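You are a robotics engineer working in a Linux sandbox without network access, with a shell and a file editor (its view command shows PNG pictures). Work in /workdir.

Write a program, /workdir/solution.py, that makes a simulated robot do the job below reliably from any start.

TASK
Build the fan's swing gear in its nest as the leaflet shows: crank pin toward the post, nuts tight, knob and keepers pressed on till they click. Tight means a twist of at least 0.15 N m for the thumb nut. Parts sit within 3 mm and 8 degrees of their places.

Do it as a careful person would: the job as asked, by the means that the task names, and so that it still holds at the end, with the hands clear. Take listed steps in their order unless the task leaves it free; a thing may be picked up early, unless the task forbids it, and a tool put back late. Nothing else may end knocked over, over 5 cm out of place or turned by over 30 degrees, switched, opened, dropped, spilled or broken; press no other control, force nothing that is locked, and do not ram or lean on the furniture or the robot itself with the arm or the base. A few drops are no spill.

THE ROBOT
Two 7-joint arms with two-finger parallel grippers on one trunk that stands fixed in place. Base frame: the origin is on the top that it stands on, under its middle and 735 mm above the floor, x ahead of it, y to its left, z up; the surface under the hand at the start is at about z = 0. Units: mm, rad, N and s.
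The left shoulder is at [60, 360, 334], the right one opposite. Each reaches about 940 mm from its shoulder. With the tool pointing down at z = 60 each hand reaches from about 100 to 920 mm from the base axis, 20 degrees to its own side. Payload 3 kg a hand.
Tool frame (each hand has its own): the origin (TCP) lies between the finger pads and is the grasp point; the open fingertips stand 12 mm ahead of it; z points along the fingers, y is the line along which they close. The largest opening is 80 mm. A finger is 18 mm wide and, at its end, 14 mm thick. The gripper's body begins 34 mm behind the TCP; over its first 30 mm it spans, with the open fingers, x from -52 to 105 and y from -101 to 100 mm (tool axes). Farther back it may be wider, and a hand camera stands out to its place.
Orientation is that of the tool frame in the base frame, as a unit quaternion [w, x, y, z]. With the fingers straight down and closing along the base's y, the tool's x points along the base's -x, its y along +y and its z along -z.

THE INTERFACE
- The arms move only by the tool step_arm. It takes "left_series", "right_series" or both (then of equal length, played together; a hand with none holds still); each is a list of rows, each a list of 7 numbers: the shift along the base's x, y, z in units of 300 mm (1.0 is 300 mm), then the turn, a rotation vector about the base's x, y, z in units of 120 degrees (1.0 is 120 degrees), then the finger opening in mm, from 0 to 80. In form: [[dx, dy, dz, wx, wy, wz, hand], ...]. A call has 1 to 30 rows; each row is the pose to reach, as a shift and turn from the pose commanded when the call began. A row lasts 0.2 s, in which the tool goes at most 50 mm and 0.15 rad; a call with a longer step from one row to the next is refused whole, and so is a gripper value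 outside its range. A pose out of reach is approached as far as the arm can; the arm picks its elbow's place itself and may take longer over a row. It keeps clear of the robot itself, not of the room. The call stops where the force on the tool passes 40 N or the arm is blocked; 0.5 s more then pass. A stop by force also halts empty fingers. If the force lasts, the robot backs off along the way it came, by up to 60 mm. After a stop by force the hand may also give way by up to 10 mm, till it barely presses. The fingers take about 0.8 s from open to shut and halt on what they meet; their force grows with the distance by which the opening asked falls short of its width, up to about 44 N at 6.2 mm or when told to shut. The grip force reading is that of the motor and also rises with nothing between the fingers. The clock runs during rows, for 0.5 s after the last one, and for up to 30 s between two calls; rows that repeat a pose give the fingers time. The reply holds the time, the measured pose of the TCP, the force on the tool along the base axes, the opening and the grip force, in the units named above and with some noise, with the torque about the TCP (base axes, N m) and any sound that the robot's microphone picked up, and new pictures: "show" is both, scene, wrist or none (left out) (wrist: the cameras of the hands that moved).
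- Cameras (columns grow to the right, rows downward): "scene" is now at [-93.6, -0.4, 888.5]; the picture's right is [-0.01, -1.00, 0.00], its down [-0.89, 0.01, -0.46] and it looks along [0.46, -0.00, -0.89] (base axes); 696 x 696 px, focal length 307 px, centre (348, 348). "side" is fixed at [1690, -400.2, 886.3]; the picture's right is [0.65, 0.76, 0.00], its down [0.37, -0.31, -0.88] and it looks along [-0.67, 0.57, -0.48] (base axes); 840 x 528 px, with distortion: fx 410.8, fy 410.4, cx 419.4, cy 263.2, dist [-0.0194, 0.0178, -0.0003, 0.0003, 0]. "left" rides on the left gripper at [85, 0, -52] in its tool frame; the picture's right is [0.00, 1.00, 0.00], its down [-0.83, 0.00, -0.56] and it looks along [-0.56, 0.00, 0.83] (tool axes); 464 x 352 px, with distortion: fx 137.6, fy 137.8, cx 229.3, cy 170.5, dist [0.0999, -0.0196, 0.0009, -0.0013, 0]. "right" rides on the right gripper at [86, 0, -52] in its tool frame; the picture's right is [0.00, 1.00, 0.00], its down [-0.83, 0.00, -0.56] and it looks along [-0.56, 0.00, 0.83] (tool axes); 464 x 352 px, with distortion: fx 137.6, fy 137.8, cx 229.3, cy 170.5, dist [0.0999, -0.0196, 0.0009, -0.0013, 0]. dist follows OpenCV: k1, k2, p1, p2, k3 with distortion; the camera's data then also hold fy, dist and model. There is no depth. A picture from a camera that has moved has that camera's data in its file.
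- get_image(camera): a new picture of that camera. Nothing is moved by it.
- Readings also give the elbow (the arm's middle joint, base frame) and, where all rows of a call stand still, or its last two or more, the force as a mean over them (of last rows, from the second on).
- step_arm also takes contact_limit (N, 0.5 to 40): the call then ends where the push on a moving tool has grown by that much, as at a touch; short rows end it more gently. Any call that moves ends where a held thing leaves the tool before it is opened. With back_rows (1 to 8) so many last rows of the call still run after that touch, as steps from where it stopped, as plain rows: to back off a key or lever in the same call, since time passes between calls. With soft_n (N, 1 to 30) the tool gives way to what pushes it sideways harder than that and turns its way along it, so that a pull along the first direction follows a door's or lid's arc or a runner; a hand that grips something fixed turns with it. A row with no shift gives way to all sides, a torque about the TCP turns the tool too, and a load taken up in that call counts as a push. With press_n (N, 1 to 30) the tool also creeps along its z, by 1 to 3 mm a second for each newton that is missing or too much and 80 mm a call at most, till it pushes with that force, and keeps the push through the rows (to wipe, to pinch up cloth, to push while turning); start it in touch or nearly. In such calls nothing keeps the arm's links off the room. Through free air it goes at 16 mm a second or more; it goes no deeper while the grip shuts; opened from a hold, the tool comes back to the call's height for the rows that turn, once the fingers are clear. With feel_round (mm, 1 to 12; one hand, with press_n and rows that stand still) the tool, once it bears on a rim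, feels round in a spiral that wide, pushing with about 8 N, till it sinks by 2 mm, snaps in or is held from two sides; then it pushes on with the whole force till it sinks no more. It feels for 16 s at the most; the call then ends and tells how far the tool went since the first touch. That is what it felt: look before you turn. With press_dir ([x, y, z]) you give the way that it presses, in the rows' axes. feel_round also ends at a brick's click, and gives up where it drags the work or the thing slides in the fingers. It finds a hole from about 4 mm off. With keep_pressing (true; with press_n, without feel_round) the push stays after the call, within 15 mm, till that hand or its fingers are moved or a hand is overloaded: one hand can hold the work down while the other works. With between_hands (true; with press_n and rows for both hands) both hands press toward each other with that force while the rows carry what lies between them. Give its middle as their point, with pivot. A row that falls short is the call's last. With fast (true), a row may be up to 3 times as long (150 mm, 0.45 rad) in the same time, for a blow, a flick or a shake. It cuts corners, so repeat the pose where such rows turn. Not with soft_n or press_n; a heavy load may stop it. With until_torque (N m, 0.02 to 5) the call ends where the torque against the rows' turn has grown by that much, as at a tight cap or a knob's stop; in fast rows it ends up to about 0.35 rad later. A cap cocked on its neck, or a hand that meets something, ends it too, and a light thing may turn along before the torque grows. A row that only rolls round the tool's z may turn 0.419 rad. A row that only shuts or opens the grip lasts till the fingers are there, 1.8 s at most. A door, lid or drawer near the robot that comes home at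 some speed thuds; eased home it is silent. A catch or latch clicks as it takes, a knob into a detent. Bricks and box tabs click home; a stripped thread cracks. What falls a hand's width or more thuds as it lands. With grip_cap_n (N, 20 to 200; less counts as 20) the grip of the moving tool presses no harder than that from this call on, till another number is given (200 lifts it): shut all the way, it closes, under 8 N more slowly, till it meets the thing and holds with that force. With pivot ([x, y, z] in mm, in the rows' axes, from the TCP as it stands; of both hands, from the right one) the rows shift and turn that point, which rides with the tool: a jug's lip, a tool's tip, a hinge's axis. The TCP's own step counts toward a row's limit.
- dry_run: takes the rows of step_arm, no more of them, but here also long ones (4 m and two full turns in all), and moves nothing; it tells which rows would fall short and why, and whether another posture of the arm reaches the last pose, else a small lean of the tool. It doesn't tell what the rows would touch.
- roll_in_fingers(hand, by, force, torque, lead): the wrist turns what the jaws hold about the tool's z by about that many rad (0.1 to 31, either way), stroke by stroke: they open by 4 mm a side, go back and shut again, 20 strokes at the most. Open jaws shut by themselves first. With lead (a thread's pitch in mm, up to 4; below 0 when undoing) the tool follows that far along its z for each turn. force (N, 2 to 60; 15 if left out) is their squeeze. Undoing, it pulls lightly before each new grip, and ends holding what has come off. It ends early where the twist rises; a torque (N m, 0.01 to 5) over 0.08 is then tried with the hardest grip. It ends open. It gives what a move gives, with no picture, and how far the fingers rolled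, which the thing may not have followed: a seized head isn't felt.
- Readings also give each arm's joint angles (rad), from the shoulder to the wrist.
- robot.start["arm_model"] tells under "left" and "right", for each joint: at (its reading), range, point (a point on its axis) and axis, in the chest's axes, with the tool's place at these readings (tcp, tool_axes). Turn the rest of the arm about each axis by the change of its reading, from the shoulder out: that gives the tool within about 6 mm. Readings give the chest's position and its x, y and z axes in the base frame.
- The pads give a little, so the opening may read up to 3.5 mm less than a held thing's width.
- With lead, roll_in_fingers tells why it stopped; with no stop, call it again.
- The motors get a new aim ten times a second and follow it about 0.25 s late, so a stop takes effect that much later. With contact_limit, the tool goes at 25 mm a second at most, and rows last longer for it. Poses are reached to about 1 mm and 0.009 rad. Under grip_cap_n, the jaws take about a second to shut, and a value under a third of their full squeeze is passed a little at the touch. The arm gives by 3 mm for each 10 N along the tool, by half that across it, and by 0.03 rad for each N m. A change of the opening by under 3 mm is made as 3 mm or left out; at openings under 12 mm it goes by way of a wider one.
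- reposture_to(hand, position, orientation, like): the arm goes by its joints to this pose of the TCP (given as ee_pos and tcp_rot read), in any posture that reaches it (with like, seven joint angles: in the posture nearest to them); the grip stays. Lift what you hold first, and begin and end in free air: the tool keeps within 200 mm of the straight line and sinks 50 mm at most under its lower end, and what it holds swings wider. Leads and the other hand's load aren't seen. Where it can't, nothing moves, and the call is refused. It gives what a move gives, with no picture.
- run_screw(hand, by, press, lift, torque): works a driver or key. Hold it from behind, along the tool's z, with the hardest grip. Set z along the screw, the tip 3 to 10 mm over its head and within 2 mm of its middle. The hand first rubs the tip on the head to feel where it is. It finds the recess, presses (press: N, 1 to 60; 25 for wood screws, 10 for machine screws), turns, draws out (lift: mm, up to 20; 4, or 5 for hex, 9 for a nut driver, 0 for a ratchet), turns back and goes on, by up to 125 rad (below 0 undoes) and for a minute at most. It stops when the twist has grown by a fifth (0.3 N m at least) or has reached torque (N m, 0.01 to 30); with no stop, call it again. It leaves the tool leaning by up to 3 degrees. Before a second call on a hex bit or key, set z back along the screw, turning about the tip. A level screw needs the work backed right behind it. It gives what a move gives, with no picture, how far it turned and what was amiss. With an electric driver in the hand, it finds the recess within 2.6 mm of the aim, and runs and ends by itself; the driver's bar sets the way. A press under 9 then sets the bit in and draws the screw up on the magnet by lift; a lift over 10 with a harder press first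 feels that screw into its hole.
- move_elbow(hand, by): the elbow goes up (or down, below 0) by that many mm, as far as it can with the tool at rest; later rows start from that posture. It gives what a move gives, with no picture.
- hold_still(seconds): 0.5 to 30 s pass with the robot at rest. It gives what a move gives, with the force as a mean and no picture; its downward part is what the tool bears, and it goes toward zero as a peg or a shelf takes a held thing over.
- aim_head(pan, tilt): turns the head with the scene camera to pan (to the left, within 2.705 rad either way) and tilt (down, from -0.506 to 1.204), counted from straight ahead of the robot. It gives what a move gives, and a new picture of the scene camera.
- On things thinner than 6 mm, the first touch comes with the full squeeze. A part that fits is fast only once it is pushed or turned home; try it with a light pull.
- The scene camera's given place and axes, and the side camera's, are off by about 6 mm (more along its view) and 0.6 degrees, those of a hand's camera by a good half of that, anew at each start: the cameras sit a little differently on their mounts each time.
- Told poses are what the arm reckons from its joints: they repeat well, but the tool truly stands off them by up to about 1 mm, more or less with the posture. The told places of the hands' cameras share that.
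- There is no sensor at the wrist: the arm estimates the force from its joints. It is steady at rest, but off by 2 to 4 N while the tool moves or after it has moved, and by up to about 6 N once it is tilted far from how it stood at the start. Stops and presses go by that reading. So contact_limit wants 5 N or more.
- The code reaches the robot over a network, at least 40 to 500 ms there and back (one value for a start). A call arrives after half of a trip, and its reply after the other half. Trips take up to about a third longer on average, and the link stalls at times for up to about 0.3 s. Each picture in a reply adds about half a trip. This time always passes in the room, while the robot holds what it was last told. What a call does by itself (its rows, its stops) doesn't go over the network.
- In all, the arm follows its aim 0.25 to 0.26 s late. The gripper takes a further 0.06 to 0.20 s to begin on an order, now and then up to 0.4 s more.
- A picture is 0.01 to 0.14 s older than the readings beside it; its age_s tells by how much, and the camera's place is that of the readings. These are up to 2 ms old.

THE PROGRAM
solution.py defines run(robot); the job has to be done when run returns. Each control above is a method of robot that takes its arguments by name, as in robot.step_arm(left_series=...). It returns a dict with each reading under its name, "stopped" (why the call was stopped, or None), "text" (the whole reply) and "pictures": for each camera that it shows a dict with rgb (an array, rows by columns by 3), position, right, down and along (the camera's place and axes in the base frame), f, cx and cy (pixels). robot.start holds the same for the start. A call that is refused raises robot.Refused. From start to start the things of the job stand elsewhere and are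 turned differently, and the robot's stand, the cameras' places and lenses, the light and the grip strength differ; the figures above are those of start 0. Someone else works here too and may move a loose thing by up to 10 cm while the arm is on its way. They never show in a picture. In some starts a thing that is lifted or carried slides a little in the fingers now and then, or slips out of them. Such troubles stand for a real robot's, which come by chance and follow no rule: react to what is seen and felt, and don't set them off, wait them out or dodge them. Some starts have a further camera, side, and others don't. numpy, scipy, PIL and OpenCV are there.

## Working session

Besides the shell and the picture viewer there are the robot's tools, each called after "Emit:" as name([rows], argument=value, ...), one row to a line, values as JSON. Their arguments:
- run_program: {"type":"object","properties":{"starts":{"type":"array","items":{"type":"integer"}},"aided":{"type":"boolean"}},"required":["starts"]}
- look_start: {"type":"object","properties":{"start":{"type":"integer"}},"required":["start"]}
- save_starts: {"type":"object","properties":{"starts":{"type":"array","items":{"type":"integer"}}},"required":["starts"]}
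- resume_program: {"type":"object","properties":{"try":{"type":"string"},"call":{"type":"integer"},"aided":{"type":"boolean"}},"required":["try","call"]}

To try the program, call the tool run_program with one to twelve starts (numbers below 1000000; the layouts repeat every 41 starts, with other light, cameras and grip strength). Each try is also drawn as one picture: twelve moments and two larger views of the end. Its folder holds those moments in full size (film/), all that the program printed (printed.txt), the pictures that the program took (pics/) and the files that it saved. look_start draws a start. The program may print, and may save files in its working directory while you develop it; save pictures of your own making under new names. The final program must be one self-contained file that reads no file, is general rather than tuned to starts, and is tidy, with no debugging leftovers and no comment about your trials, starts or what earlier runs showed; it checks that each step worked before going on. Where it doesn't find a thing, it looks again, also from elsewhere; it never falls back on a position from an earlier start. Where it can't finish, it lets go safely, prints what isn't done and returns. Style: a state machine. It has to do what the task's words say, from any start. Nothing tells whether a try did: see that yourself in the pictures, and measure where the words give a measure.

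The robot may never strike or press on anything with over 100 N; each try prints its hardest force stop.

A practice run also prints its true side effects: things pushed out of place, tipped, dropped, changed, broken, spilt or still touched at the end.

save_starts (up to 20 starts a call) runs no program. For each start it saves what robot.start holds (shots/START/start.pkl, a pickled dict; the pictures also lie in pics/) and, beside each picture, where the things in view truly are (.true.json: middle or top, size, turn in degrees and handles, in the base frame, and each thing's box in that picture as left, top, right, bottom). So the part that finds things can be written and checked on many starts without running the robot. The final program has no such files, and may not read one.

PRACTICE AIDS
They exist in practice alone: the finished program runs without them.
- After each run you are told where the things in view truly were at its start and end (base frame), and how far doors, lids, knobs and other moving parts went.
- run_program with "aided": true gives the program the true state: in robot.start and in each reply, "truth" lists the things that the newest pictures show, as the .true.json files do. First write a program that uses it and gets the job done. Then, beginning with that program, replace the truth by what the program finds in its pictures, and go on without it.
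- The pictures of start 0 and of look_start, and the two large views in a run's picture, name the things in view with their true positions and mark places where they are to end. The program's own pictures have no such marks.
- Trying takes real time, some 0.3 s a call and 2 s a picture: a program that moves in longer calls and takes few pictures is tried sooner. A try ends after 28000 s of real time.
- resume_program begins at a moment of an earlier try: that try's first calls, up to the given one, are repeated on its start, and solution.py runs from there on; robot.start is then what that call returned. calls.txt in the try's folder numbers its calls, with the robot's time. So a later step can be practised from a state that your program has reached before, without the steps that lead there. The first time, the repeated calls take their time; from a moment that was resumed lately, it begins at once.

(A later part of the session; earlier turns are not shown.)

```bash
cd /workdir && cat src/40_arm.py src/60_cell.py
```

```text
# ---------------------------------------------------------------- moving the arms

REST = vec(0.1, -0.35, 0, 2.05, 0, 1.45, 0)
WITHDRAWN = vec(0.3, -0.55, 0, 1.4, 0, 1.9, 0)
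MAST = np.vstack([np.linspace((0, 0, 0), (-110, 0, 900), 19), (10, 0, 40)])
MAST_RADII = np.r_[np.full(19, 48.0), 80.0]
FOOT_RADIUS, FOOT_HEIGHT = 100.0, 165.0
OWN_GAP, OTHER_GAP, ROOM_GAP = 24.0, 22.0, 24.0
SAFE_HEIGHT, LOW_HEIGHT = 100.0, 30.0


class Arm:
    """One arm: straight moves, changes of posture, and what room it has for them."""

    def __init__(self, cell, hand):
        self.cell, self.robot, self.hand = cell, cell.robot, hand
        self.aim = self.tool
        self.opening = 80.0
        self.load = np.zeros((0, 3))

    def reading(self, name):
        return self.cell.reply[f'{self.hand}_{name}']

    @property
    def tool(self):
        w, x, y, z = self.reading('tcp_rot')
        return Pose(self.reading('ee_pos'), Rotation.from_quat([x, y, z, w]).as_matrix())

    @property
    def q(self):
        return vec(*self.reading('joint angles'))

    @property
    def width(self):
        return self.reading('grip_width')

    @property
    def force(self):
        return vec(*self.reading('ft_force'))

    @property
    def other(self):
        return self.cell.arms[OTHER[self.hand]]

    # -- room

    def room(self, q, other_q=None):
        """What is left, in mm, beyond the gaps to be kept from the robot, the wall and the leaflet."""
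        q = np.atleast_2d(q)
        spheres = arm_spheres(self.hand, q)
        far, far_radii = spheres[:, WRIST_FROM:], RADII[WRIST_FROM:]
        moving, radii = spheres[:, ELBOW_FROM - 8:], RADII[ELBOW_FROM - 8:]
        other = arm_spheres(OTHER[self.hand], self.other.q if other_q is None else other_q)
        from_foot = np.hypot(far[..., 0] - SHOULDER[0], np.abs(far[..., 1]) + SHOULDER[1]) - FOOT_RADIUS
        foot = np.hypot(np.maximum(from_foot, 0), np.maximum(far[..., 2] - FOOT_HEIGHT, 0)) - far_radii
        gaps = [sphere_gap(spheres[:, :ELBOW_FROM], RADII[:ELBOW_FROM], far, far_radii) - OWN_GAP,
                sphere_gap(moving, radii, other, RADII) - OTHER_GAP,
                sphere_gap(moving, radii, MAST, MAST_RADII), foot.min(1),
                (self.cell.surroundings(moving) - radii).min(1) - ROOM_GAP,
                (spheres[:, ELBOW_FROM:HAND_FROM, 2] - RADII[ELBOW_FROM:HAND_FROM]).min(1) - 60]
        return np.min(gaps, 0)

    def room_alone(self, q):
        return self.room(q, WITHDRAWN)

    def awkwardness(self, q, room):
        """Low for postures with the elbow up, far from joint ends, obstacles and a stretched arm."""
        q = np.atleast_2d(q)
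        margins = np.minimum(q - JOINT_LOW, JOINT_HIGH - q)
        sideways = np.abs(link_frames(q)['upper'][1][:, 2, 1])
        return (3 * sideways + 0.25 * np.abs(q[:, 2]) + 0.25 * np.abs(q[:, 4]) + 1.5 * (np.abs(q[:, 4]) > 1.5) + 0.05 * np.abs(q[:, 6] + 0.8)
                + 3 * np.maximum(1 - margins / 0.25, 0).sum(1) + 2 * np.maximum(1 - room / 25, 0)
                + 3 * np.maximum(1.1 - q[:, 3], 0))

    def way_up(self, q, tool, rise):
        """The tool poses that lead up from a posture, and the posture at their end; None if there is no way.

        Close to its own foot the arm has to swerve outward once it is above the low parts.
        """
        outward = unit((tool.p - SHOULDER * MIRROR[self.hand]) * (1, 1, 0))
        swerves = [[tool.raised(LOW_HEIGHT), tool.raised(rise).shifted(outward * by)] for by in (35, 70)]
        for way in [[tool.raised(rise)]] + (swerves if rise > LOW_HEIGHT else []):
            path = [q]
            for pose in way:
                path = None if path is None else follow(self.hand, path[-1], pose)
                if path is not None and (joint_margin(path).min() < 0.015 or self.room_alone(path).min() < -4):
                    path = None
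            if path is not None:
                return way, path[-1]
        return None

    def posture_for(self, tool, rise=0.0):
        """The handiest way to come down to a pose from `rise` above it: (cost, posture up there), or None."""
        q = postures(self.hand, tool, 0.08)
        q = q[(joint_margin(q) > 0.04) & (q[:, 3] > 0.65) & (np.abs(q[:, 2]) < 1.7)]
        if not len(q):
            return None
        room = self.room_alone(q)
        cost = self.awkwardness(q, room) + np.where(room > 0, 0, np.inf) + 0.12 * np.linalg.norm(q - self.q, axis=1)
        found = self.way_up(q[cost.argmin()], tool, rise) if np.isfinite(cost.min()) else None
        return found and (max(cost.min() - 0.6, 0) + 0.5 * (len(found[0]) - 1), found[1])

    # -- straight moves

    def rows(self, goal, step, hold, opening):
        shift, turn = goal.p - self.aim.p, rot_log(goal.R @ self.aim.R.T)
        count = int(np.clip(np.ceil(max(np.linalg.norm(shift) / step, np.linalg.norm(turn) / 0.12)), 1, 30 - hold))
        parts = np.minimum(np.arange(1, count + hold + 1) / count, 1)
        return [[*(shift * s / 300).tolist(), *(turn * s / np.radians(120)).tolist(), float(opening)] for s in parts]

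    def play(self, rows, goal, **options):
        reply = self.cell.note(self.robot.step_arm(**{f'{self.hand}_series': rows}, **options))
        arrived = not reply['stopped'] and 'out of reach' not in reply['text']
        self.aim = goal if arrived and 'press_n' not in options else self.tool
        return arrived

    def move(self, goal, step=25.0, hold=0, opening=None, **options):
        """Moves straight to a pose. Returns whether the arm got there without a stop."""
        if opening is not None:
            self.opening = float(np.clip(opening, 0, 80))
        return self.play(self.rows(goal, step, hold, self.opening), goal, **options)

    def go(self, goal, step=25.0, **options):
        """A straight move through free air."""
        self.move(goal, step, **options)
        if self.cell.reply['stopped'] or np.linalg.norm(self.aim.p - goal.p) > 8:
            raise Trouble(f'the {self.hand} arm did not get through: {self.cell.reply["stopped"] or "out of reach"}')

    def set_opening(self, opening, **options):
        self.move(self.aim, opening=opening, **options)

    def roll(self, angle, torque, lead):
        """Turns what the fingers hold along a thread. Returns whether the twist rose to the torque."""
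        reply = self.cell.note(self.robot.roll_in_fingers(hand=self.hand, by=angle, force=20, torque=torque, lead=lead))
        self.aim, self.opening = self.tool, self.width
        return 'twist' in (reply['stopped'] or '')

    # -- changes of posture

    def outline(self, q):
        """Points round the hand and what it holds, for one or many postures."""
        p, R = forward(self.hand, q)
        points = np.vstack([self.load, hand_corners(self.opening)])
        return p[..., None, :] + points @ np.swapaxes(R, -1, -2)

    def lowest(self, q):
        return self.outline(q)[..., 2].min(-1)

    def is_free(self, q):
        return q[3] > 0.7 and joint_margin(q) > 0.05 and self.lowest(q) >= SAFE_HEIGHT and self.room(q)[0] >= 0

    def swing_is_free(self, a, b):
        """Whether the joints can run evenly from a to b with the hand and its load above the parts."""
        path = np.linspace(a, b, int(np.abs(b - a).max() / 0.06) + 3)
        p = forward(self.hand, path)[0]
        if np.linalg.norm(np.cross(p - p[0], unit(p[-1] - p[0])), axis=1).max() > 180:
            return False
        low = self.lowest(path)
        if p[:, 2].min() < p[[0, -1], 2].min() - 35 or low.min() < min(SAFE_HEIGHT, low[0], low[-1]) - 6:
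            return False
        room = self.room(path)
        return room.min() >= min(0, room[0], room[-1]) - 3

    def route(self, goal):
        """A chain of free swings to a posture, with as small a detour as can be found."""
        if self.swing_is_free(self.q, goal):
            return [goal]
        random = np.random.default_rng(0)
        for size in np.linspace(0.1, 0.8, 150):
            q = self.q + (goal - self.q) * random.uniform(0.25, 0.75)
            q = q + size * ((REST - q) * random.random(7) + random.normal(0, 0.15, 7))
            if self.is_free(q) and self.swing_is_free(self.q, q) and self.swing_is_free(q, goal):
                return [q, goal]
        return self.long_route(goal, random)

    def long_route(self, goal, random):
        """A chain of free swings, found by growing a random tree from each end."""
        trees = [[[self.q]], [[goal]]]
        for attempt in range(3000):
            own, other = trees[attempt % 2], trees[1 - attempt % 2]
            chain = own[random.integers(len(own))]
            toward = REST if random.random() < 0.6 else other[random.integers(len(other))][-1]
            q = chain[-1] + (toward - chain[-1]) * random.random() * (random.random(7) < 0.7)
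            q = np.clip(q + random.normal(0, random.choice([0.05, 0.2, 0.5]), 7), JOINT_LOW + 0.1, JOINT_HIGH - 0.1)
            if self.is_free(q) and self.swing_is_free(chain[-1], q):
                own.append(chain + [q])
                match = min(other, key=lambda branch: np.linalg.norm(branch[-1] - q))
                if self.swing_is_free(q, match[-1]):
                    whole = own[-1] + match[::-1]
                    return self.shortened(whole[::-1] if attempt % 2 else whole)
        raise Trouble(f'no way for the {self.hand} arm')

    def shortened(self, chain):
        stops, at = [], 0
        while at < len(chain) - 1:
            at = next((i for i in range(len(chain) - 1, at + 1, -1) if self.swing_is_free(chain[at], chain[i])), at + 1)
            stops.append(chain[at])
        return stops

    def swing_straight(self, q):
        """One even run of the joints. Where room is scarce the robot takes it only in pieces or as a straight move."""
        p, R = forward(self.hand, q)
        x, y, z, w = Rotation.from_matrix(R).as_quat().tolist()
        try:
            reply = self.cell.note(self.robot.reposture_to(
                hand=self.hand, position=p.tolist(), orientation=[w, x, y, z], like=q.tolist()))
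        except self.robot.Refused:
            if np.abs(q - self.q).max() < 0.4 and np.linalg.norm(p - self.tool.p) < 130:
                return self.go(Pose(p, R))
            self.swing_straight((self.q + q) / 2)
            return self.swing_straight(q)
        self.aim = self.tool if reply['stopped'] else Pose(p, R)
        if reply['stopped']:
            raise Trouble(f'the {self.hand} arm was stopped: {reply["stopped"]}')

    def swing(self, goal, slack=0.03):
        """Goes by the joints to a posture."""
        if np.abs(goal - self.q).max() > slack:
            for q in self.route(goal):
                self.swing_straight(q)

    def rise(self):
        """Lifts the hand and what it holds above everything on the table."""
        missing = SAFE_HEIGHT - self.lowest(self.q)
        if missing > 3:
            found = self.way_up(self.q, self.aim, missing)
            for pose in found[0] if found else [self.aim.raised(missing)]:
                self.go(pose)

    def come_down(self, tool, above, **options):
        """Goes from the safe height to some way above a pose."""
        if np.linalg.norm((tool.p - self.aim.p)[:2]) > 15 and above < LOW_HEIGHT:
            self.go(tool.raised(LOW_HEIGHT), **options)
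        self.go(tool.raised(above), 15, hold=1, **options)

    def withdraw(self):
        self.rise()
        self.swing(WITHDRAWN, 0.15)

    def travel(self, goal):
        """Goes to a posture over the table, after the other arm has made way."""
        self.other.withdraw()
        self.rise()
        self.swing(goal)


# ---------------------------------------------------------------- what is where

SIGHT, CLOSE_SIGHT = rad(28), rad(10)
VIEW_LEANS = rad(np.arange(-35, 36, 7))
LOOK_HEIGHT = 50.0
HANDY_YAW = {'left': rad(-40), 'right': rad(40)}
FOOT = Shape(Cylinder(74, 0, 400), Box((-150, 30), (-103, 103), (0, 18)), Box((-130, 0), (-85, 85), (0, 100)))
TRUNK = [Body(FOOT, Pose(SHOULDER * (1, side, 0))) for side in SIDES]
TRUNK.append(Body(Shape(Cylinder(53, 0, 70), Box((-150, 70), (-32, 32), (70, 500))), Pose()))


class Cell:
    """The robot and everything known about the table."""

    def __init__(self, robot):
        self.robot, self.reply = robot, robot.start
        self.arms = {hand: Arm(self, hand) for hand in HANDS}
        self.lenses = {hand: Lens(robot.start['pictures'][hand], self.arms[hand].tool) for hand in HANDS}
        self.board = Pose((330, 0, BOARD_TOP))
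        self.case = Body(CASE, self.board)
        self.loose, self.fitted = [], []
        self.active = 'left'
        self.clicks = 0

    def note(self, reply):
        self.reply = reply
        self.clicks += any('heard' in line and ('snap' in line or 'click' in line) for line in reply['text'].splitlines())
        return reply

    def surroundings(self, points):
        """The distance to the leaflet and to the wall beside the table."""
        return np.minimum(Body(LEAFLET, self.board @ LEAFLET_PLACE).distance(points), points[..., 1] - self.board.p[1] - WALL_Y)

    def fixtures(self):
        return [Body(shape, self.board, 'wood') for shape in FIXTURES] + [Body(LABEL, self.board)]

    def scenery(self):
        return TRUNK + [Body(LEAFLET, self.board @ LEAFLET_PLACE, 'any')]

    def things(self, *but):
        return [body for body in (self.case, *self.fixtures(), *self.loose, *self.fitted) if body not in but]

    def ground(self, points):
        """The height of the board or table under some points."""
        on_board = (np.abs(self.board.inv()(points)[..., :2]) < (160, 420)).all(-1)
        return self.board.p[2] - BOARD_TOP * ~on_board

    def by_the_edge(self, body):
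        return np.ptp(self.ground(body.points)) > 0

    def crowding(self, tool, opening, bodies):
        """A cost for how near the hand comes to things on its way down to a pose; None if it would touch."""
        points = tool(hand_points(opening))
        points = points[points[:, 2] < SAFE_HEIGHT]
        if not len(points):
            return 0.0
        if min(Body(BOARD, self.board).distance(points).min(), points[:, 2].min() - self.board.p[2] + BOARD_TOP) < 0.8:
            return None
        swept = np.vstack([points + UP * up for up in (0, 5, 10, 16, 23, 31, 40, 50)])
        swept = swept[swept[:, 2] < SAFE_HEIGHT]
        gaps = vec(*[body.gap(swept if isinstance(body, Part) else points, 10)
                     for body in (*bodies, Body(BOARD_SIDES, self.board))])
        return None if gaps.min() < 1.2 else float(1.5 * ((1 - gaps / 10) ** 2).sum())

    def travel(self, hand, posture):
        self.active = hand
        self.arms[hand].travel(posture)

    def photo(self, hand):
        data = self.robot.get_image(camera=hand)['pictures'][hand]
        return Picture(data, self.lenses[hand], self.arms[hand].width)

    def viewpoint(self, hand, point, distance, yaw, lean, sight):
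        """The tool pose from which the camera sees a point at the angle `sight` from the fingers' direction."""
        tool = tool_pose((0, 0, 0), yaw, lean)
        return tool.shifted(point - tool(self.lenses[hand].on_tool.p + distance * vec(-np.sin(sight), 0, np.cos(sight))))

    def clears(self, tool):
        """Whether the open hand stays well above everything near it."""
        points = tool(hand_points(80)[::3])
        for body in self.things():
            near = np.linalg.norm((points - body.centre)[:, :2], axis=1) < body.shape.radius + 20
            if (points[near, 2] < body.points[:, 2].max() + 15).any():
                return False
        return True

    def look_at(self, point, distance, slant, sight=SIGHT, floor=SAFE_HEIGHT, hands=HANDS, yaw=None, unlike=()):
        """Takes a picture of a point at a slant from the vertical, from another side than some earlier ones."""
        others = [body for body in self.things() + self.scenery() if body.distance(point) > 6] + [Body(BOARD, self.board)]
        options = []
        for hand, heading, lean, farther in product(hands, rad(np.arange(-180, 180, 15)), VIEW_LEANS, range(0, 200, 15)):
            tool = self.viewpoint(hand, point, distance + farther, heading, lean, sight)
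            eye = tool(self.lenses[hand].on_tool.p)
            cost = 2 * abs(sight - lean - slant) + farther / 50 + 0.6 * (hand != self.active)
            cost += 0.15 * abs(wrap(heading - HANDY_YAW[hand])) if yaw is None else 2 * abs(wrap(heading - yaw))
            cost += sum(4 * max(0, 0.9 - angle_between(unit(eye - point), unit(old.camera.p - point))) for old in unlike)
            if tool(hand_corners(80))[:, 2].min() >= floor:
                options.append((cost, (hand, tool, eye)))

        def reach(option):
            hand, tool, eye = option
            rise = max(SAFE_HEIGHT - tool(hand_corners(80))[:, 2].min(), 0)
            found = self.clears(tool) and self.arms[hand].posture_for(tool, rise)
            if found:
                hidden = any(body.hides(point[None] - 3 * UP, eye)[0] for body in others)
                return found[0] + 3 * hidden, (hand, found[1], tool)

        found = cheapest(options, reach)
        if found is None:
            raise NoView(f'no view of {point.round()}')
        hand, posture, tool = found[1]
        self.travel(hand, posture)
        arm = self.arms[hand]
        if arm.opening < 70 or np.linalg.norm(arm.aim.p - tool.p) > 3:
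            arm.come_down(tool, 0, opening=80)
        return self.photo(hand)

    # -- the case, and the cameras' errors

    def find_case(self, picture):
        """Searches a picture from high above for the case. Returns whether it is there."""
        shifts, found = lattice(130, 220, 0, 3.5), []
        for yaw in rad([-12, -6, 0, 6, 12]):
            case = Body(CASE, Pose(self.board.p, rot_z(yaw)))
            scores = picture.edge_match(case, shifts, every=8)
            found.append((scores.max(), case.pose.shifted(shifts[scores.argmax()])))
        pose, support = fit_body(Body(CASE, max(found, key=lambda f: f[0])[1]), [picture], (4, 4, 0, 0, 0, 0.06))
        if support > 0.4:
            self.board = self.case.pose = pose
        return support > 0.4

    def bare_board(self, picture):
        """The chroma of the board round the case."""
        pixels = picture.project(self.board(lattice(130, 200, 0, 8)))
        return picture.chroma[picture.indices(pixels)][picture.shows(pixels)]

    def calibrate(self, pictures):
        """Finds the case's place and each camera's error from pictures taken all round the case."""
        slopes, shifts, offsets = [], lattice(12, 12, 16, 2), []
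        for picture in pictures:
            offsets.append(shifts[picture.edge_match(self.case, shifts, self.fixtures(), 5).argmax()])
            slopes.append(np.hstack([np.eye(3)] + [-picture.told.R * (picture.lens is lens) for lens in self.lenses.values()]))
        prior = np.diag(1 / vec(10, 10, 0.5, 4, 4, 8, 4, 4, 8))
        x = np.linalg.lstsq(np.vstack(slopes + [prior]), np.concatenate(offsets + [np.zeros(9)]), rcond=None)[0]
        self.board = self.case.pose = self.case.pose.shifted(x[:3])
        for lens, shift in zip(self.lenses.values(), x[3:].reshape(2, 3)):
            lens.correction = lens.correction.shifted(shift)

        def place(x, picture, index):
            first = 6 + 6 * list(self.lenses.values()).index(picture.lens)
            camera = picture.told.shifted(x[18 + 3 * index:][:3]) @ picture.lens.correction @ nudge(x[first:first + 6])
            return camera.inv() @ self.case.pose @ nudge(x)

        views = [(picture, *picture.visible_edges(self.case, self.fixtures()), partial(place, picture=picture, index=i))
                 for i, picture in enumerate(pictures)]
        spread = [2, 2, 0.5, 0, 0, 0.02] + [2, 2, 3, 0.007, 0.007, 0.007] * 2 + [0.25] * 3 * len(pictures)
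        x, support = fit_edges(views, spread, (3, 2.5, 2, 1.5, 1.5, 1.5))
        self.board = self.case.pose = self.case.pose @ nudge(x)
        for lens, error in zip(self.lenses.values(), x[6:18].reshape(2, 6)):
            lens.correction = lens.correction @ nudge(error)
            lens.board_chroma = np.median(np.vstack(
                [self.bare_board(picture) for picture in pictures if picture.lens is lens]), 0)
        return support
```

```bash
cd /workdir && cat src/50_vision.py src/70_find.py
```

```text
# ---------------------------------------------------------------- pictures

def nudge(x):
    """A small change of pose from a shift in mm and a turn in rad."""
    return Pose(x[:3], rot_vec(x[3:6]))


def camera_pose(data):
    axes = np.stack([data['right'], data['down'], data['along']], 1)
    return Pose(data['position'], Rotation.from_matrix(axes).as_matrix())


def ramp(x, low, high):
    return np.clip((x - low) / (high - low), 0, 1)


# How much a pixel has of a colour, from its log(red / green) and log(blue / green) less those of the board.
TINTS = {'grey': lambda r, b: ramp(0.35 * b - r, 0, 0.2) * ramp(0.35 * b - r, 0.5, 0.36),
         'red': lambda r, b: ramp(r + 0.25 * b, 0.25, 0.55),
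         'green': lambda r, b: ramp(-r, 0.2, 0.5) * ramp(b, 0.35, 0.15),
         'blue': lambda r, b: ramp(b, 0.35, 0.6),
         'brass': lambda r, b: ramp(-b, 0.15, 0.55) * ramp(r, -0.25, -0.05)}


class Lens:
    """A hand camera: where it is told to sit on the tool, and the correction found for that."""

    def __init__(self, data, tool):
        self.on_tool = tool.inv() @ camera_pose(data)
        self.correction = Pose()
        self.board_chroma = np.zeros(2)


class Picture:
    """A hand camera's picture, with the tool pose and the opening at which it was taken."""

    def __init__(self, data, lens, opening):
        self.data, self.lens, self.opening = data, lens, opening
        self.rgb = np.asarray(data['rgb'], np.float32)
        self.told = camera_pose(data)
        self.tool = self.told @ lens.on_tool.inv()

    @property
    def camera(self):
        return self.told @ self.lens.correction

    def pixels(self, seen):
        """Pixels of points in the camera's frame."""
        data = self.data
        depth = np.maximum(seen[..., 2], 1e-3)
        x, y = np.clip(seen[..., 0] / depth, -2, 2), np.clip(seen[..., 1] / depth, -2, 2)
        k1, k2, p1, p2, k3 = data.get('dist', np.zeros(5))
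        r2 = np.minimum(x * x + y * y, 4.5)
        radial = 1 + r2 * (k1 + r2 * (k2 + r2 * k3))
        u = x * radial + 2 * p1 * x * y + p2 * (r2 + 2 * x * x)
        v = y * radial + p1 * (r2 + 2 * y * y) + 2 * p2 * x * y
        return np.stack([data['cx'] + data['f'] * u, data['cy'] + data.get('fy', data['f']) * v], -1)

    def project(self, points):
        return self.pixels(self.camera.inv()(points))

    def cast(self, pixels, height):
        """The points at a height that the pixels look at."""
        data, camera = self.data, self.camera
        matrix = np.array([[data['f'], 0, data['cx']], [0, data.get('fy', data['f']), data['cy']], [0, 0, 1]])
        flat = cv2.undistortPoints(np.reshape(pixels, (-1, 1, 2)).astype(float), matrix, vec(*data['dist']))[:, 0]
        rays = np.c_[flat, np.ones(len(flat))] @ camera.R.T
        return camera.p + rays * (height - camera.p[2]) / np.minimum(rays[:, 2:], -0.02)

    def sample(self, pixels, image=None):
        image = self.rgb if image is None else image
        flat = pixels.reshape(-1, pixels.shape[-2], 2).astype(np.float32)
        values = cv2.remap(image, flat, None, cv2.INTER_CUBIC, borderMode=cv2.BORDER_REPLICATE)
        return values.reshape(pixels.shape[:-1] + image.shape[2:])

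    @cached_property
    def usable(self):
        """The pixels that show neither the gripper nor the picture's rim."""
        mask = np.zeros(self.rgb.shape[:2], np.uint8)
        for box in hand_solids(self.opening)[3:]:
            hull = cv2.convexHull(self.project(self.tool(box.grid(8))).round().astype(np.int32))
            cv2.fillConvexPoly(mask, hull, 1)
        mask[int(self.project(self.tool((20, 0, -34)))[1]) - 4:] = 1
        mask[[0, -1]] = mask[:, [0, -1]] = 1
        return cv2.dilate(mask, np.ones((5, 5), np.uint8)) == 0

    def indices(self, pixels):
        rows, columns = self.rgb.shape[:2]
        whole = np.clip(pixels, 0, (columns - 1, rows - 1)).round().astype(int)
        return whole[..., 1], whole[..., 0]

    def shows(self, pixels):
        return self.usable[self.indices(pixels)]

    @cached_property
    def chroma(self):
        logs = np.log(cv2.GaussianBlur(self.rgb, (0, 0), 0.6) + 4)
        return logs[..., ::2] - logs[..., 1:2]

    def tint(self, colour):
        return TINTS[colour](*np.moveaxis(self.chroma - self.lens.board_chroma, -1, 0)).astype(np.float32)

    def silhouette(self, *bodies, holes=True):
        """The pixels that some bodies cover."""
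        mask = np.zeros(self.rgb.shape[:2], np.uint8)
        for body in bodies:
            to_camera = self.camera.inv() @ body.pose
            for solid in body.shape.solids:
                loops = [to_camera(loop) for loop in (solid.hull, *(peepholes(solid, to_camera.inv().p) if holes else ()))]
                loops = [self.pixels(loop[loop[:, 2] > 2]) for loop in loops]
                cv2.fillPoly(mask, [cv2.convexHull(np.int32(8 * loop)) for loop in loops if len(loop)], 1, shift=3)
        return mask

    def shadow_of(self, bodies):
        """The pixels in which large bodies hide the table."""
        rows, columns = self.rgb.shape[:2]
        ground = self.cast(np.mgrid[2:rows:4, 2:columns:4][::-1].transpose(1, 2, 0), 0.0)
        hidden = np.any([body.hides(ground, self.camera.p) for body in bodies], 0)
        return cv2.resize(np.uint8(hidden).reshape(-1, (columns + 1) // 4), (columns, rows), interpolation=cv2.INTER_NEAREST)

    def visible_edges(self, body, others=()):
        """Points and tangents, in the body's frame, of the edges that this picture shows of it."""
        eye = self.camera.p
        points, tangents = body.shape.edges(body.pose.inv()(eye))
        world = body.pose(points)
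        keep = self.shows(self.project(world))
        for blocker in (body, *others):
            keep[keep] = ~blocker.hides(world[keep], eye)
        return points[keep], tangents[keep]

    @cached_property
    def edge_maps(self):
        """For eight directions, how clearly an edge runs that way at or next to each pixel."""
        smooth = cv2.GaussianBlur(self.rgb, (0, 0), 0.6)
        du, dv = (cv2.Sobel(smooth, cv2.CV_32F, *order, ksize=1) for order in ((1, 0), (0, 1)))
        across = [contrast(dv * np.cos(a) - du * np.sin(a)) for a in np.arange(8) * np.pi / 8]
        maps = [np.clip((across[i] - across[(i + 4) % 8] - 3) / 12, 0, 1).astype(np.float32) for i in range(8)]
        return np.array([(cv2.GaussianBlur(m, (0, 0), 0.8) - 0.3) * self.usable for m in maps])

    def edge_scores(self, points, tangents, shifts):
        """How well model edges, given in the base frame, meet the picture's edges for each shift."""
        scores = []
        for some in np.array_split(shifts, len(shifts) * len(points) // 300000 + 1):
            pixels = self.project(points + some[:, None])
            along = self.project(points + 0.5 * tangents + some[:, None]) - pixels
            direction = np.round(np.arctan2(along[..., 1], along[..., 0]) * 8 / np.pi).astype(int) % 8
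            scores.append(self.edge_maps[(direction, *self.indices(pixels))].sum(1))
        return np.concatenate(scores)

    def edge_match(self, body, shifts, others=(), every=1):
        points, tangents = self.visible_edges(body, others)
        return self.edge_scores(body.pose(points[::every]), tangents[::every] @ body.pose.R.T, shifts)

    def find_edges(self, pixels, normals, reach):
        """How far along its normal each pixel is from an edge, and how distinct that edge is."""
        steps = np.arange(-reach - 1.5, reach + 1.6, 0.5)
        line = pixels[:, None] + steps[:, None] * normals[:, None]
        sideways = normals[:, None, ::-1] * (1, -1)
        profile = np.mean([self.sample(line + s * sideways) for s in (-1, 0, 1)], 0)
        strength = contrast(profile[:, 2:] - profile[:, :-2])
        left, middle, right = strength[:, :-2], strength[:, 1:-1], strength[:, 2:]
        steps = steps[2:-2]
        score = np.where((middle >= left) & (middle > right), middle, 0) * np.exp(-0.7 * (steps / reach) ** 2)
        rows, best = np.arange(len(pixels)), score.argmax(1)
        left, middle, right = left[rows, best], middle[rows, best], right[rows, best]
        offset = steps[best] + 0.25 * np.clip((left - right) / np.minimum(left + right - 2 * middle, -1e-6), -1, 1)
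        return offset, np.where(score[rows, best] > 0, np.clip((middle - 4) / 10, 0, 1), 0)


def contrast(slope):
    """The size of a colour difference, with changes of hue counted more than those of brightness."""
    hue = slope - slope.mean(-1, keepdims=True)
    return np.sqrt((slope ** 2).mean(-1) + 3 * (hue ** 2).mean(-1))


def lattice(x, y, z, step):
    """Shifts up to x, y and z either way."""
    axes = [np.arange(-(size // step), size // step + 1) * step for size in (x, y, z)]
    return np.stack(np.meshgrid(*axes), -1).reshape(-1, 3).astype(float)


def normals_of(pixels_of, points, tangents):
    along = unit(pixels_of(points + 0.2 * tangents) - pixels_of(points - 0.2 * tangents))
    return along[:, ::-1] * (1, -1)


def fit_edges(views, spread, reaches=(5, 3.5, 2.5, 1.5, 1.5)):
    """Fits parameters, starting from zero, so that model edges lie on the pictures' edges.

    A view is (picture, points, tangents, place): place(x) is the model's pose in the camera's frame.
    spread is how far each parameter is expected to be off. Returns the parameters and the share of the
    model's edges that was found in the pictures.
    """
    spread = np.asarray(spread, float)
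    free = np.flatnonzero(spread > 0)
    x, support = np.zeros(len(spread)), 0.0
    views = [view for view in views if len(view[1])]
    for reach in reaches if views else ():
        slopes, offsets, weights = [], [], []
        for picture, points, tangents, place in views:
            pose = place(x)
            pixels = picture.pixels(pose(points))
            normals = normals_of(lambda p: picture.pixels(pose(p)), points, tangents)
            offset, weight = picture.find_edges(pixels, normals, reach)
            moved = [picture.pixels(place(x + 1e-3 * spread * (np.arange(len(x)) == i))(points)) for i in free]
            slopes.append((((np.array(moved) - pixels) * normals).sum(-1) / 1e-3).T)
            offsets.append(offset)
            weights.append(weight)
        slopes, offsets, weights = np.vstack(slopes), np.concatenate(offsets), np.concatenate(weights)
        step = np.zeros(len(free))
        for scale in (1.0, 0.6, 0.35, 0.35):
            trust = weights / (1 + ((offsets - slopes @ step) / (scale * reach)) ** 2) ** 2
            step = np.linalg.solve(slopes.T @ (trust[:, None] * slopes) + np.eye(len(free)),
                                   slopes.T @ (trust * offsets) - x[free] / spread[free])
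        x[free] += step * spread[free]
        support = float(np.mean(weights * (np.abs(offsets - slopes @ step) < 0.9)))
    return x, support


def fit_body(body, pictures, spread, others=(), axes=np.eye(3), reaches=(4, 3, 2, 1.5, 1.5)):
    """The pose at which a body best meets the pictures' edges, and the share of its edges found there.

    spread gives how far it may be shifted along, and turned about, the given axes.
    """
    def moved(x):
        return body.pose.turned(rot_vec(axes @ x[3:]), body.centre).shifted(axes @ x[:3])

    views = [(picture, *picture.visible_edges(body, others), lambda x, to=picture.camera.inv(): to @ moved(x))
             for picture in pictures]
    x, support = fit_edges(views, spread, reaches)
    return moved(x), support


# ---------------------------------------------------------------- finding a part and how it lies

Fit = namedtuple('Fit', 'score pose contrast support')
LOOKALIKES = {'grey': ('grey', 'green', 'blue', 'brass', 'any')}


def disc(radius):
    return cv2.getStructuringElement(cv2.MORPH_ELLIPSE, (2 * int(radius) + 1,) * 2)


def spread_directions(step):
    """Rotations that point z all over the sphere, about a step apart."""
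    return [rot_z(heading) @ rot_y(tilt) for tilt in np.linspace(0, np.pi, round(np.pi / step) + 1)
            for heading in np.linspace(0, 2 * np.pi, max(round(2 * np.pi * np.sin(tilt) / step), 1), endpoint=False)]


class Search:
    """The search for one kind of part among all that is known to stand on the table."""

    MARGIN = 120

    def __init__(self, cell, kind):
        self.cell, self.kind = cell, kind
        self.known = cell.things() + cell.scenery()
        self.tint, self.padded_tint = lru_cache(self.tint), lru_cache(self.padded_tint)

    def tint(self, picture):
        """The picture in the part's colour; NaN where something known could look the same."""
        colours = LOOKALIKES.get(self.kind.colour, (self.kind.colour, 'any'))
        unsure = picture.silhouette(*[body for body in self.cell.things() if body.colour in colours], holes=False)
        unsure |= picture.shadow_of([body for body in self.cell.scenery() if body.colour in colours])
        unsure = cv2.dilate(unsure, disc(2)) | ~picture.usable
        if self.kind.colour != 'grey':
            unsure |= picture.rgb[..., 1] > 245
        return np.where(unsure, np.nan, picture.tint(self.kind.colour))

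    # -- where

    def patches(self, picture, points, cell_size):
        """For a level grid of points, how much of a patch of the part's colour and size lies there."""
        pixels = picture.project(points)
        tint = self.tint(picture)[picture.indices(pixels)]
        tint[TABLE.distance(self.cell.board.inv()(points)) > 0] = np.nan
        filled = np.nan_to_num(tint, nan=1.0)
        patches = cv2.morphologyEx(filled, cv2.MORPH_TOPHAT, disc((0.8 * self.kind.girth + 4) / cell_size))
        middle, around = (cv2.GaussianBlur(patches * np.isfinite(tint), (0, 0), share * self.kind.girth / cell_size)
                          for share in (0.3, 1.0))
        return middle - around

    def level_grid(self, middle, size, cell_size):
        grid = lattice(size, size, 0, cell_size)
        return (middle + grid).reshape(round(len(grid) ** 0.5), -1, 3)

    def sightings(self, picture):
        """Places where a picture may show the part, each with a score."""
        eye = picture.camera.p
        points = self.level_grid(eye * (1, 1, 0) + UP * (self.cell.board.p[2] + 5), 280, 2)
        score = self.patches(picture, points, 2) * ramp(np.linalg.norm(points - eye, axis=-1), 520, 200)
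        peaks = (score == ndimage.maximum_filter(score, int(self.kind.shape.radius) + 5)) & (score > 0.12)
        return list(zip(score[peaks], points[peaks]))

    def meeting_point(self, pictures, near):
        """The point near a guess at which all pictures show a patch like the part, and its score."""
        found, size = [], 30 + self.kind.shape.radius
        for height in self.cell.ground(near) + np.arange(5, 75, 7):
            points = self.level_grid(near * (1, 1, 0) + UP * height, size + self.kind.girth, size / 30)
            score = np.min([self.patches(picture, points, size / 30) for picture in pictures], 0)
            score *= ramp(np.linalg.norm((points - near)[..., :2], axis=-1), size + 10, 0) ** 0.5 * (1 - height / 200)
            found.append((score.max(), points.reshape(-1, 3)[score.argmax()]))
            if len(pictures) == 1:
                break
        return max(found, key=lambda pair: pair[0])

    # -- how it lies

    def padded_tint(self, picture):
        return np.pad(np.nan_to_num(self.tint(picture), nan=0.4), self.MARGIN, constant_values=0.4)

    def contrasts(self, picture, part, shifts):
        """For each shift, how much more of the part's colour lies inside its outline than just outside."""
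        inside = picture.silhouette(part)
        if not inside.any():
            return np.zeros(len(shifts))
        x, y, w, h = cv2.boundingRect(inside)
        inside = np.pad(inside[y:y + h, x:x + w], 5)
        ring = cv2.dilate(inside, disc(3 + (w + h > 70))) - inside
        moves = picture.project(part.centre + shifts) - picture.project(part.centre)
        reach = int(min(np.abs(moves).max() + 2, self.MARGIN - 5))
        x, y = x + self.MARGIN - 5 - reach, y + self.MARGIN - 5 - reach
        window = self.padded_tint(picture)[y:y + h + 10 + 2 * reach, x:x + w + 10 + 2 * reach]
        scores = cv2.matchTemplate(window, np.float32(inside / inside.sum() - ring / ring.sum()), cv2.TM_CCORR)
        return ndimage.map_coordinates(scores, (moves + reach).T[::-1], order=1)

    def shifted_best(self, pictures, pose, shifts):
        part = Part(self.kind, pose)
        scores = np.mean([self.contrasts(picture, part, shifts) for picture in pictures], 0)
        sunk = self.cell.ground(part.centre + shifts) - part.points[:, 2].min() - shifts[:, 2]
        scores -= 0.03 * np.maximum(sunk - 2 - BOARD_TOP * self.cell.by_the_edge(part), 0)
        return scores.max(), pose.shifted(shifts[scores.argmax()])

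    def climb(self, pictures, pose, turns):
        """Turns and shifts the part for as long as its outline fits better."""
        radius = self.kind.shape.radius
        best = self.shifted_best(pictures, pose, lattice(6, 6, 6, 1) * (radius + 25) / 50)
        for turn in turns:
            for _ in range(3):
                score, pose = best
                for axis, side in product(pose.R.T[:2 + (self.kind.fits is not None)], SIDES):
                    tried = best[1].turned(rot_vec(axis * side * turn), best[1](self.kind.shape.centre))
                    best = max(best, self.shifted_best(pictures, tried, lattice(3, 3, 3, 1) * (radius + 25) / 60),
                               key=lambda pair: pair[0])
                if best[0] < score + 0.004:
                    break
        return best

    def rough_poses(self, pictures, point):
        """Poses whose outline fits: the best upright one, and the best few that lie otherwise."""
        kind, shape = self.kind, self.kind.shape
        rolls = rad(np.arange(0, 360, 20)) if kind.sides else [0.0]
        shifts = lattice(6, 6, 4, 1) * (shape.radius + 12) / 10
        found = [self.shifted_best(pictures, Pose(point - R @ shape.centre, R), shifts)
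                 for R in (tilt @ rot_z(roll) for tilt in spread_directions(rad(45 if kind.sides else 22.5)) for roll in rolls)]
        upright = max(found[:len(rolls)], key=lambda pair: pair[0])[1]
        starts = []
        for _, pose in sorted(found, key=lambda pair: -pair[0]):
            if len(starts) < 4 and all(abs(pose.axis @ other.axis) < 0.88 for other in starts):
                starts.append(pose)
        poses = [self.climb(pictures, upright, [])[1]] + [self.climb(pictures, pose, rad([12, 6, 3]))[1] for pose in starts]
        flips = [np.eye(3), rot_y(np.pi)] + [rot_z(np.pi), rot_z(np.pi) @ rot_y(np.pi)] * bool(kind.sides)
        return [pose @ Pose().turned(flip, shape.centre) for pose in poses for flip in flips]

    def edge_evidence(self, pictures, pose, shifts):
        scores = [picture.edge_match(Part(self.kind, pose), shifts, self.known) for picture in pictures]
        return np.mean(scores, 0) / len(self.kind.shape.creases[0])

    def polished(self, pictures, pose, tilt=0.08):
        """Fits the edges, starting from a rough pose."""
        kind, nowhere = self.kind, np.zeros((1, 3))
        shifts = lattice(3, 3, 3, 1) * (kind.shape.radius + 40) / 70
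        pose = pose.shifted(shifts[self.edge_evidence(pictures, pose, shifts).argmax()])
        spread = (1.5, 1.5, 1.5, tilt, tilt, 0.08 * (kind.fits is not None))
        pose, support = fit_body(Part(kind, pose), pictures, spread, self.known, pose.R)
        contrast, evidence = self.shifted_best(pictures, pose, nowhere)[0], self.edge_evidence(pictures, pose, nowhere)[0]
        bonus = 0.12 if self.cell.by_the_edge(Part(kind, pose)) else 0.3
        return Fit(contrast + 2 * evidence + bonus * (tilt == 0), pose, contrast, support)

    def resting_poses(self, fits):
        """The poses to be expected near those that were fitted: level, or in the part's holder."""
        poses = []
        for fit in fits:
            part = Part(self.kind, fit.pose)
            if not poses and angle_between(part.pose.axis, UP) < rad(20):
                poses.append(part.pose.turned(rot_vec(np.cross(part.pose.axis, UP)), part.centre))
        if self.kind.home is not None:
            holder = Part(self.kind, self.cell.board @ self.kind.home)
            poses += [holder.pose] * bool(holder.distance(Part(self.kind, fits[0].pose).centre) < 10)
        return [Pose(pose.p, rot_z(pose.yaw)) if pose.axis[2] > 0.9 else pose for pose in poses]

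    def with_pin_found(self, pictures, pose):
        """The crank turned about its axis till its pin meets the pictures."""
        pin, shifts = Shape(CRANK.shape.solids[-1]), lattice(0.5, 0.5, 0.5, 0.5)
        poses = [pose @ Pose(R=rot_z(turn)) for turn in rad(np.arange(0, 360, 6))]
        return max(poses, key=lambda turned: sum(
            picture.edge_match(Body(pin, turned), shifts, [Part(CRANK, turned)]) for picture in pictures).max())

    def best_fit(self, pictures, point):
        """How the part most likely lies near a point."""
        fits = sorted((self.polished(pictures, pose) for pose in self.rough_poses(pictures, point)), key=lambda fit: -fit.score)
        fit = max(fits[:1] + [self.polished(pictures, pose, 0) for pose in self.resting_poses(fits)], key=lambda fit: fit.score)
        if self.kind is CRANK:
            fit = self.polished(pictures, self.with_pin_found(pictures, fit.pose), 0.03 * (fit.pose.axis[2] < 0.9999))
        if self.kind.two_ended and fit.pose.axis[2] < 0:
            fit = fit._replace(pose=fit.pose @ Pose().turned(rot_y(np.pi), self.kind.shape.centre))
        return fit
```

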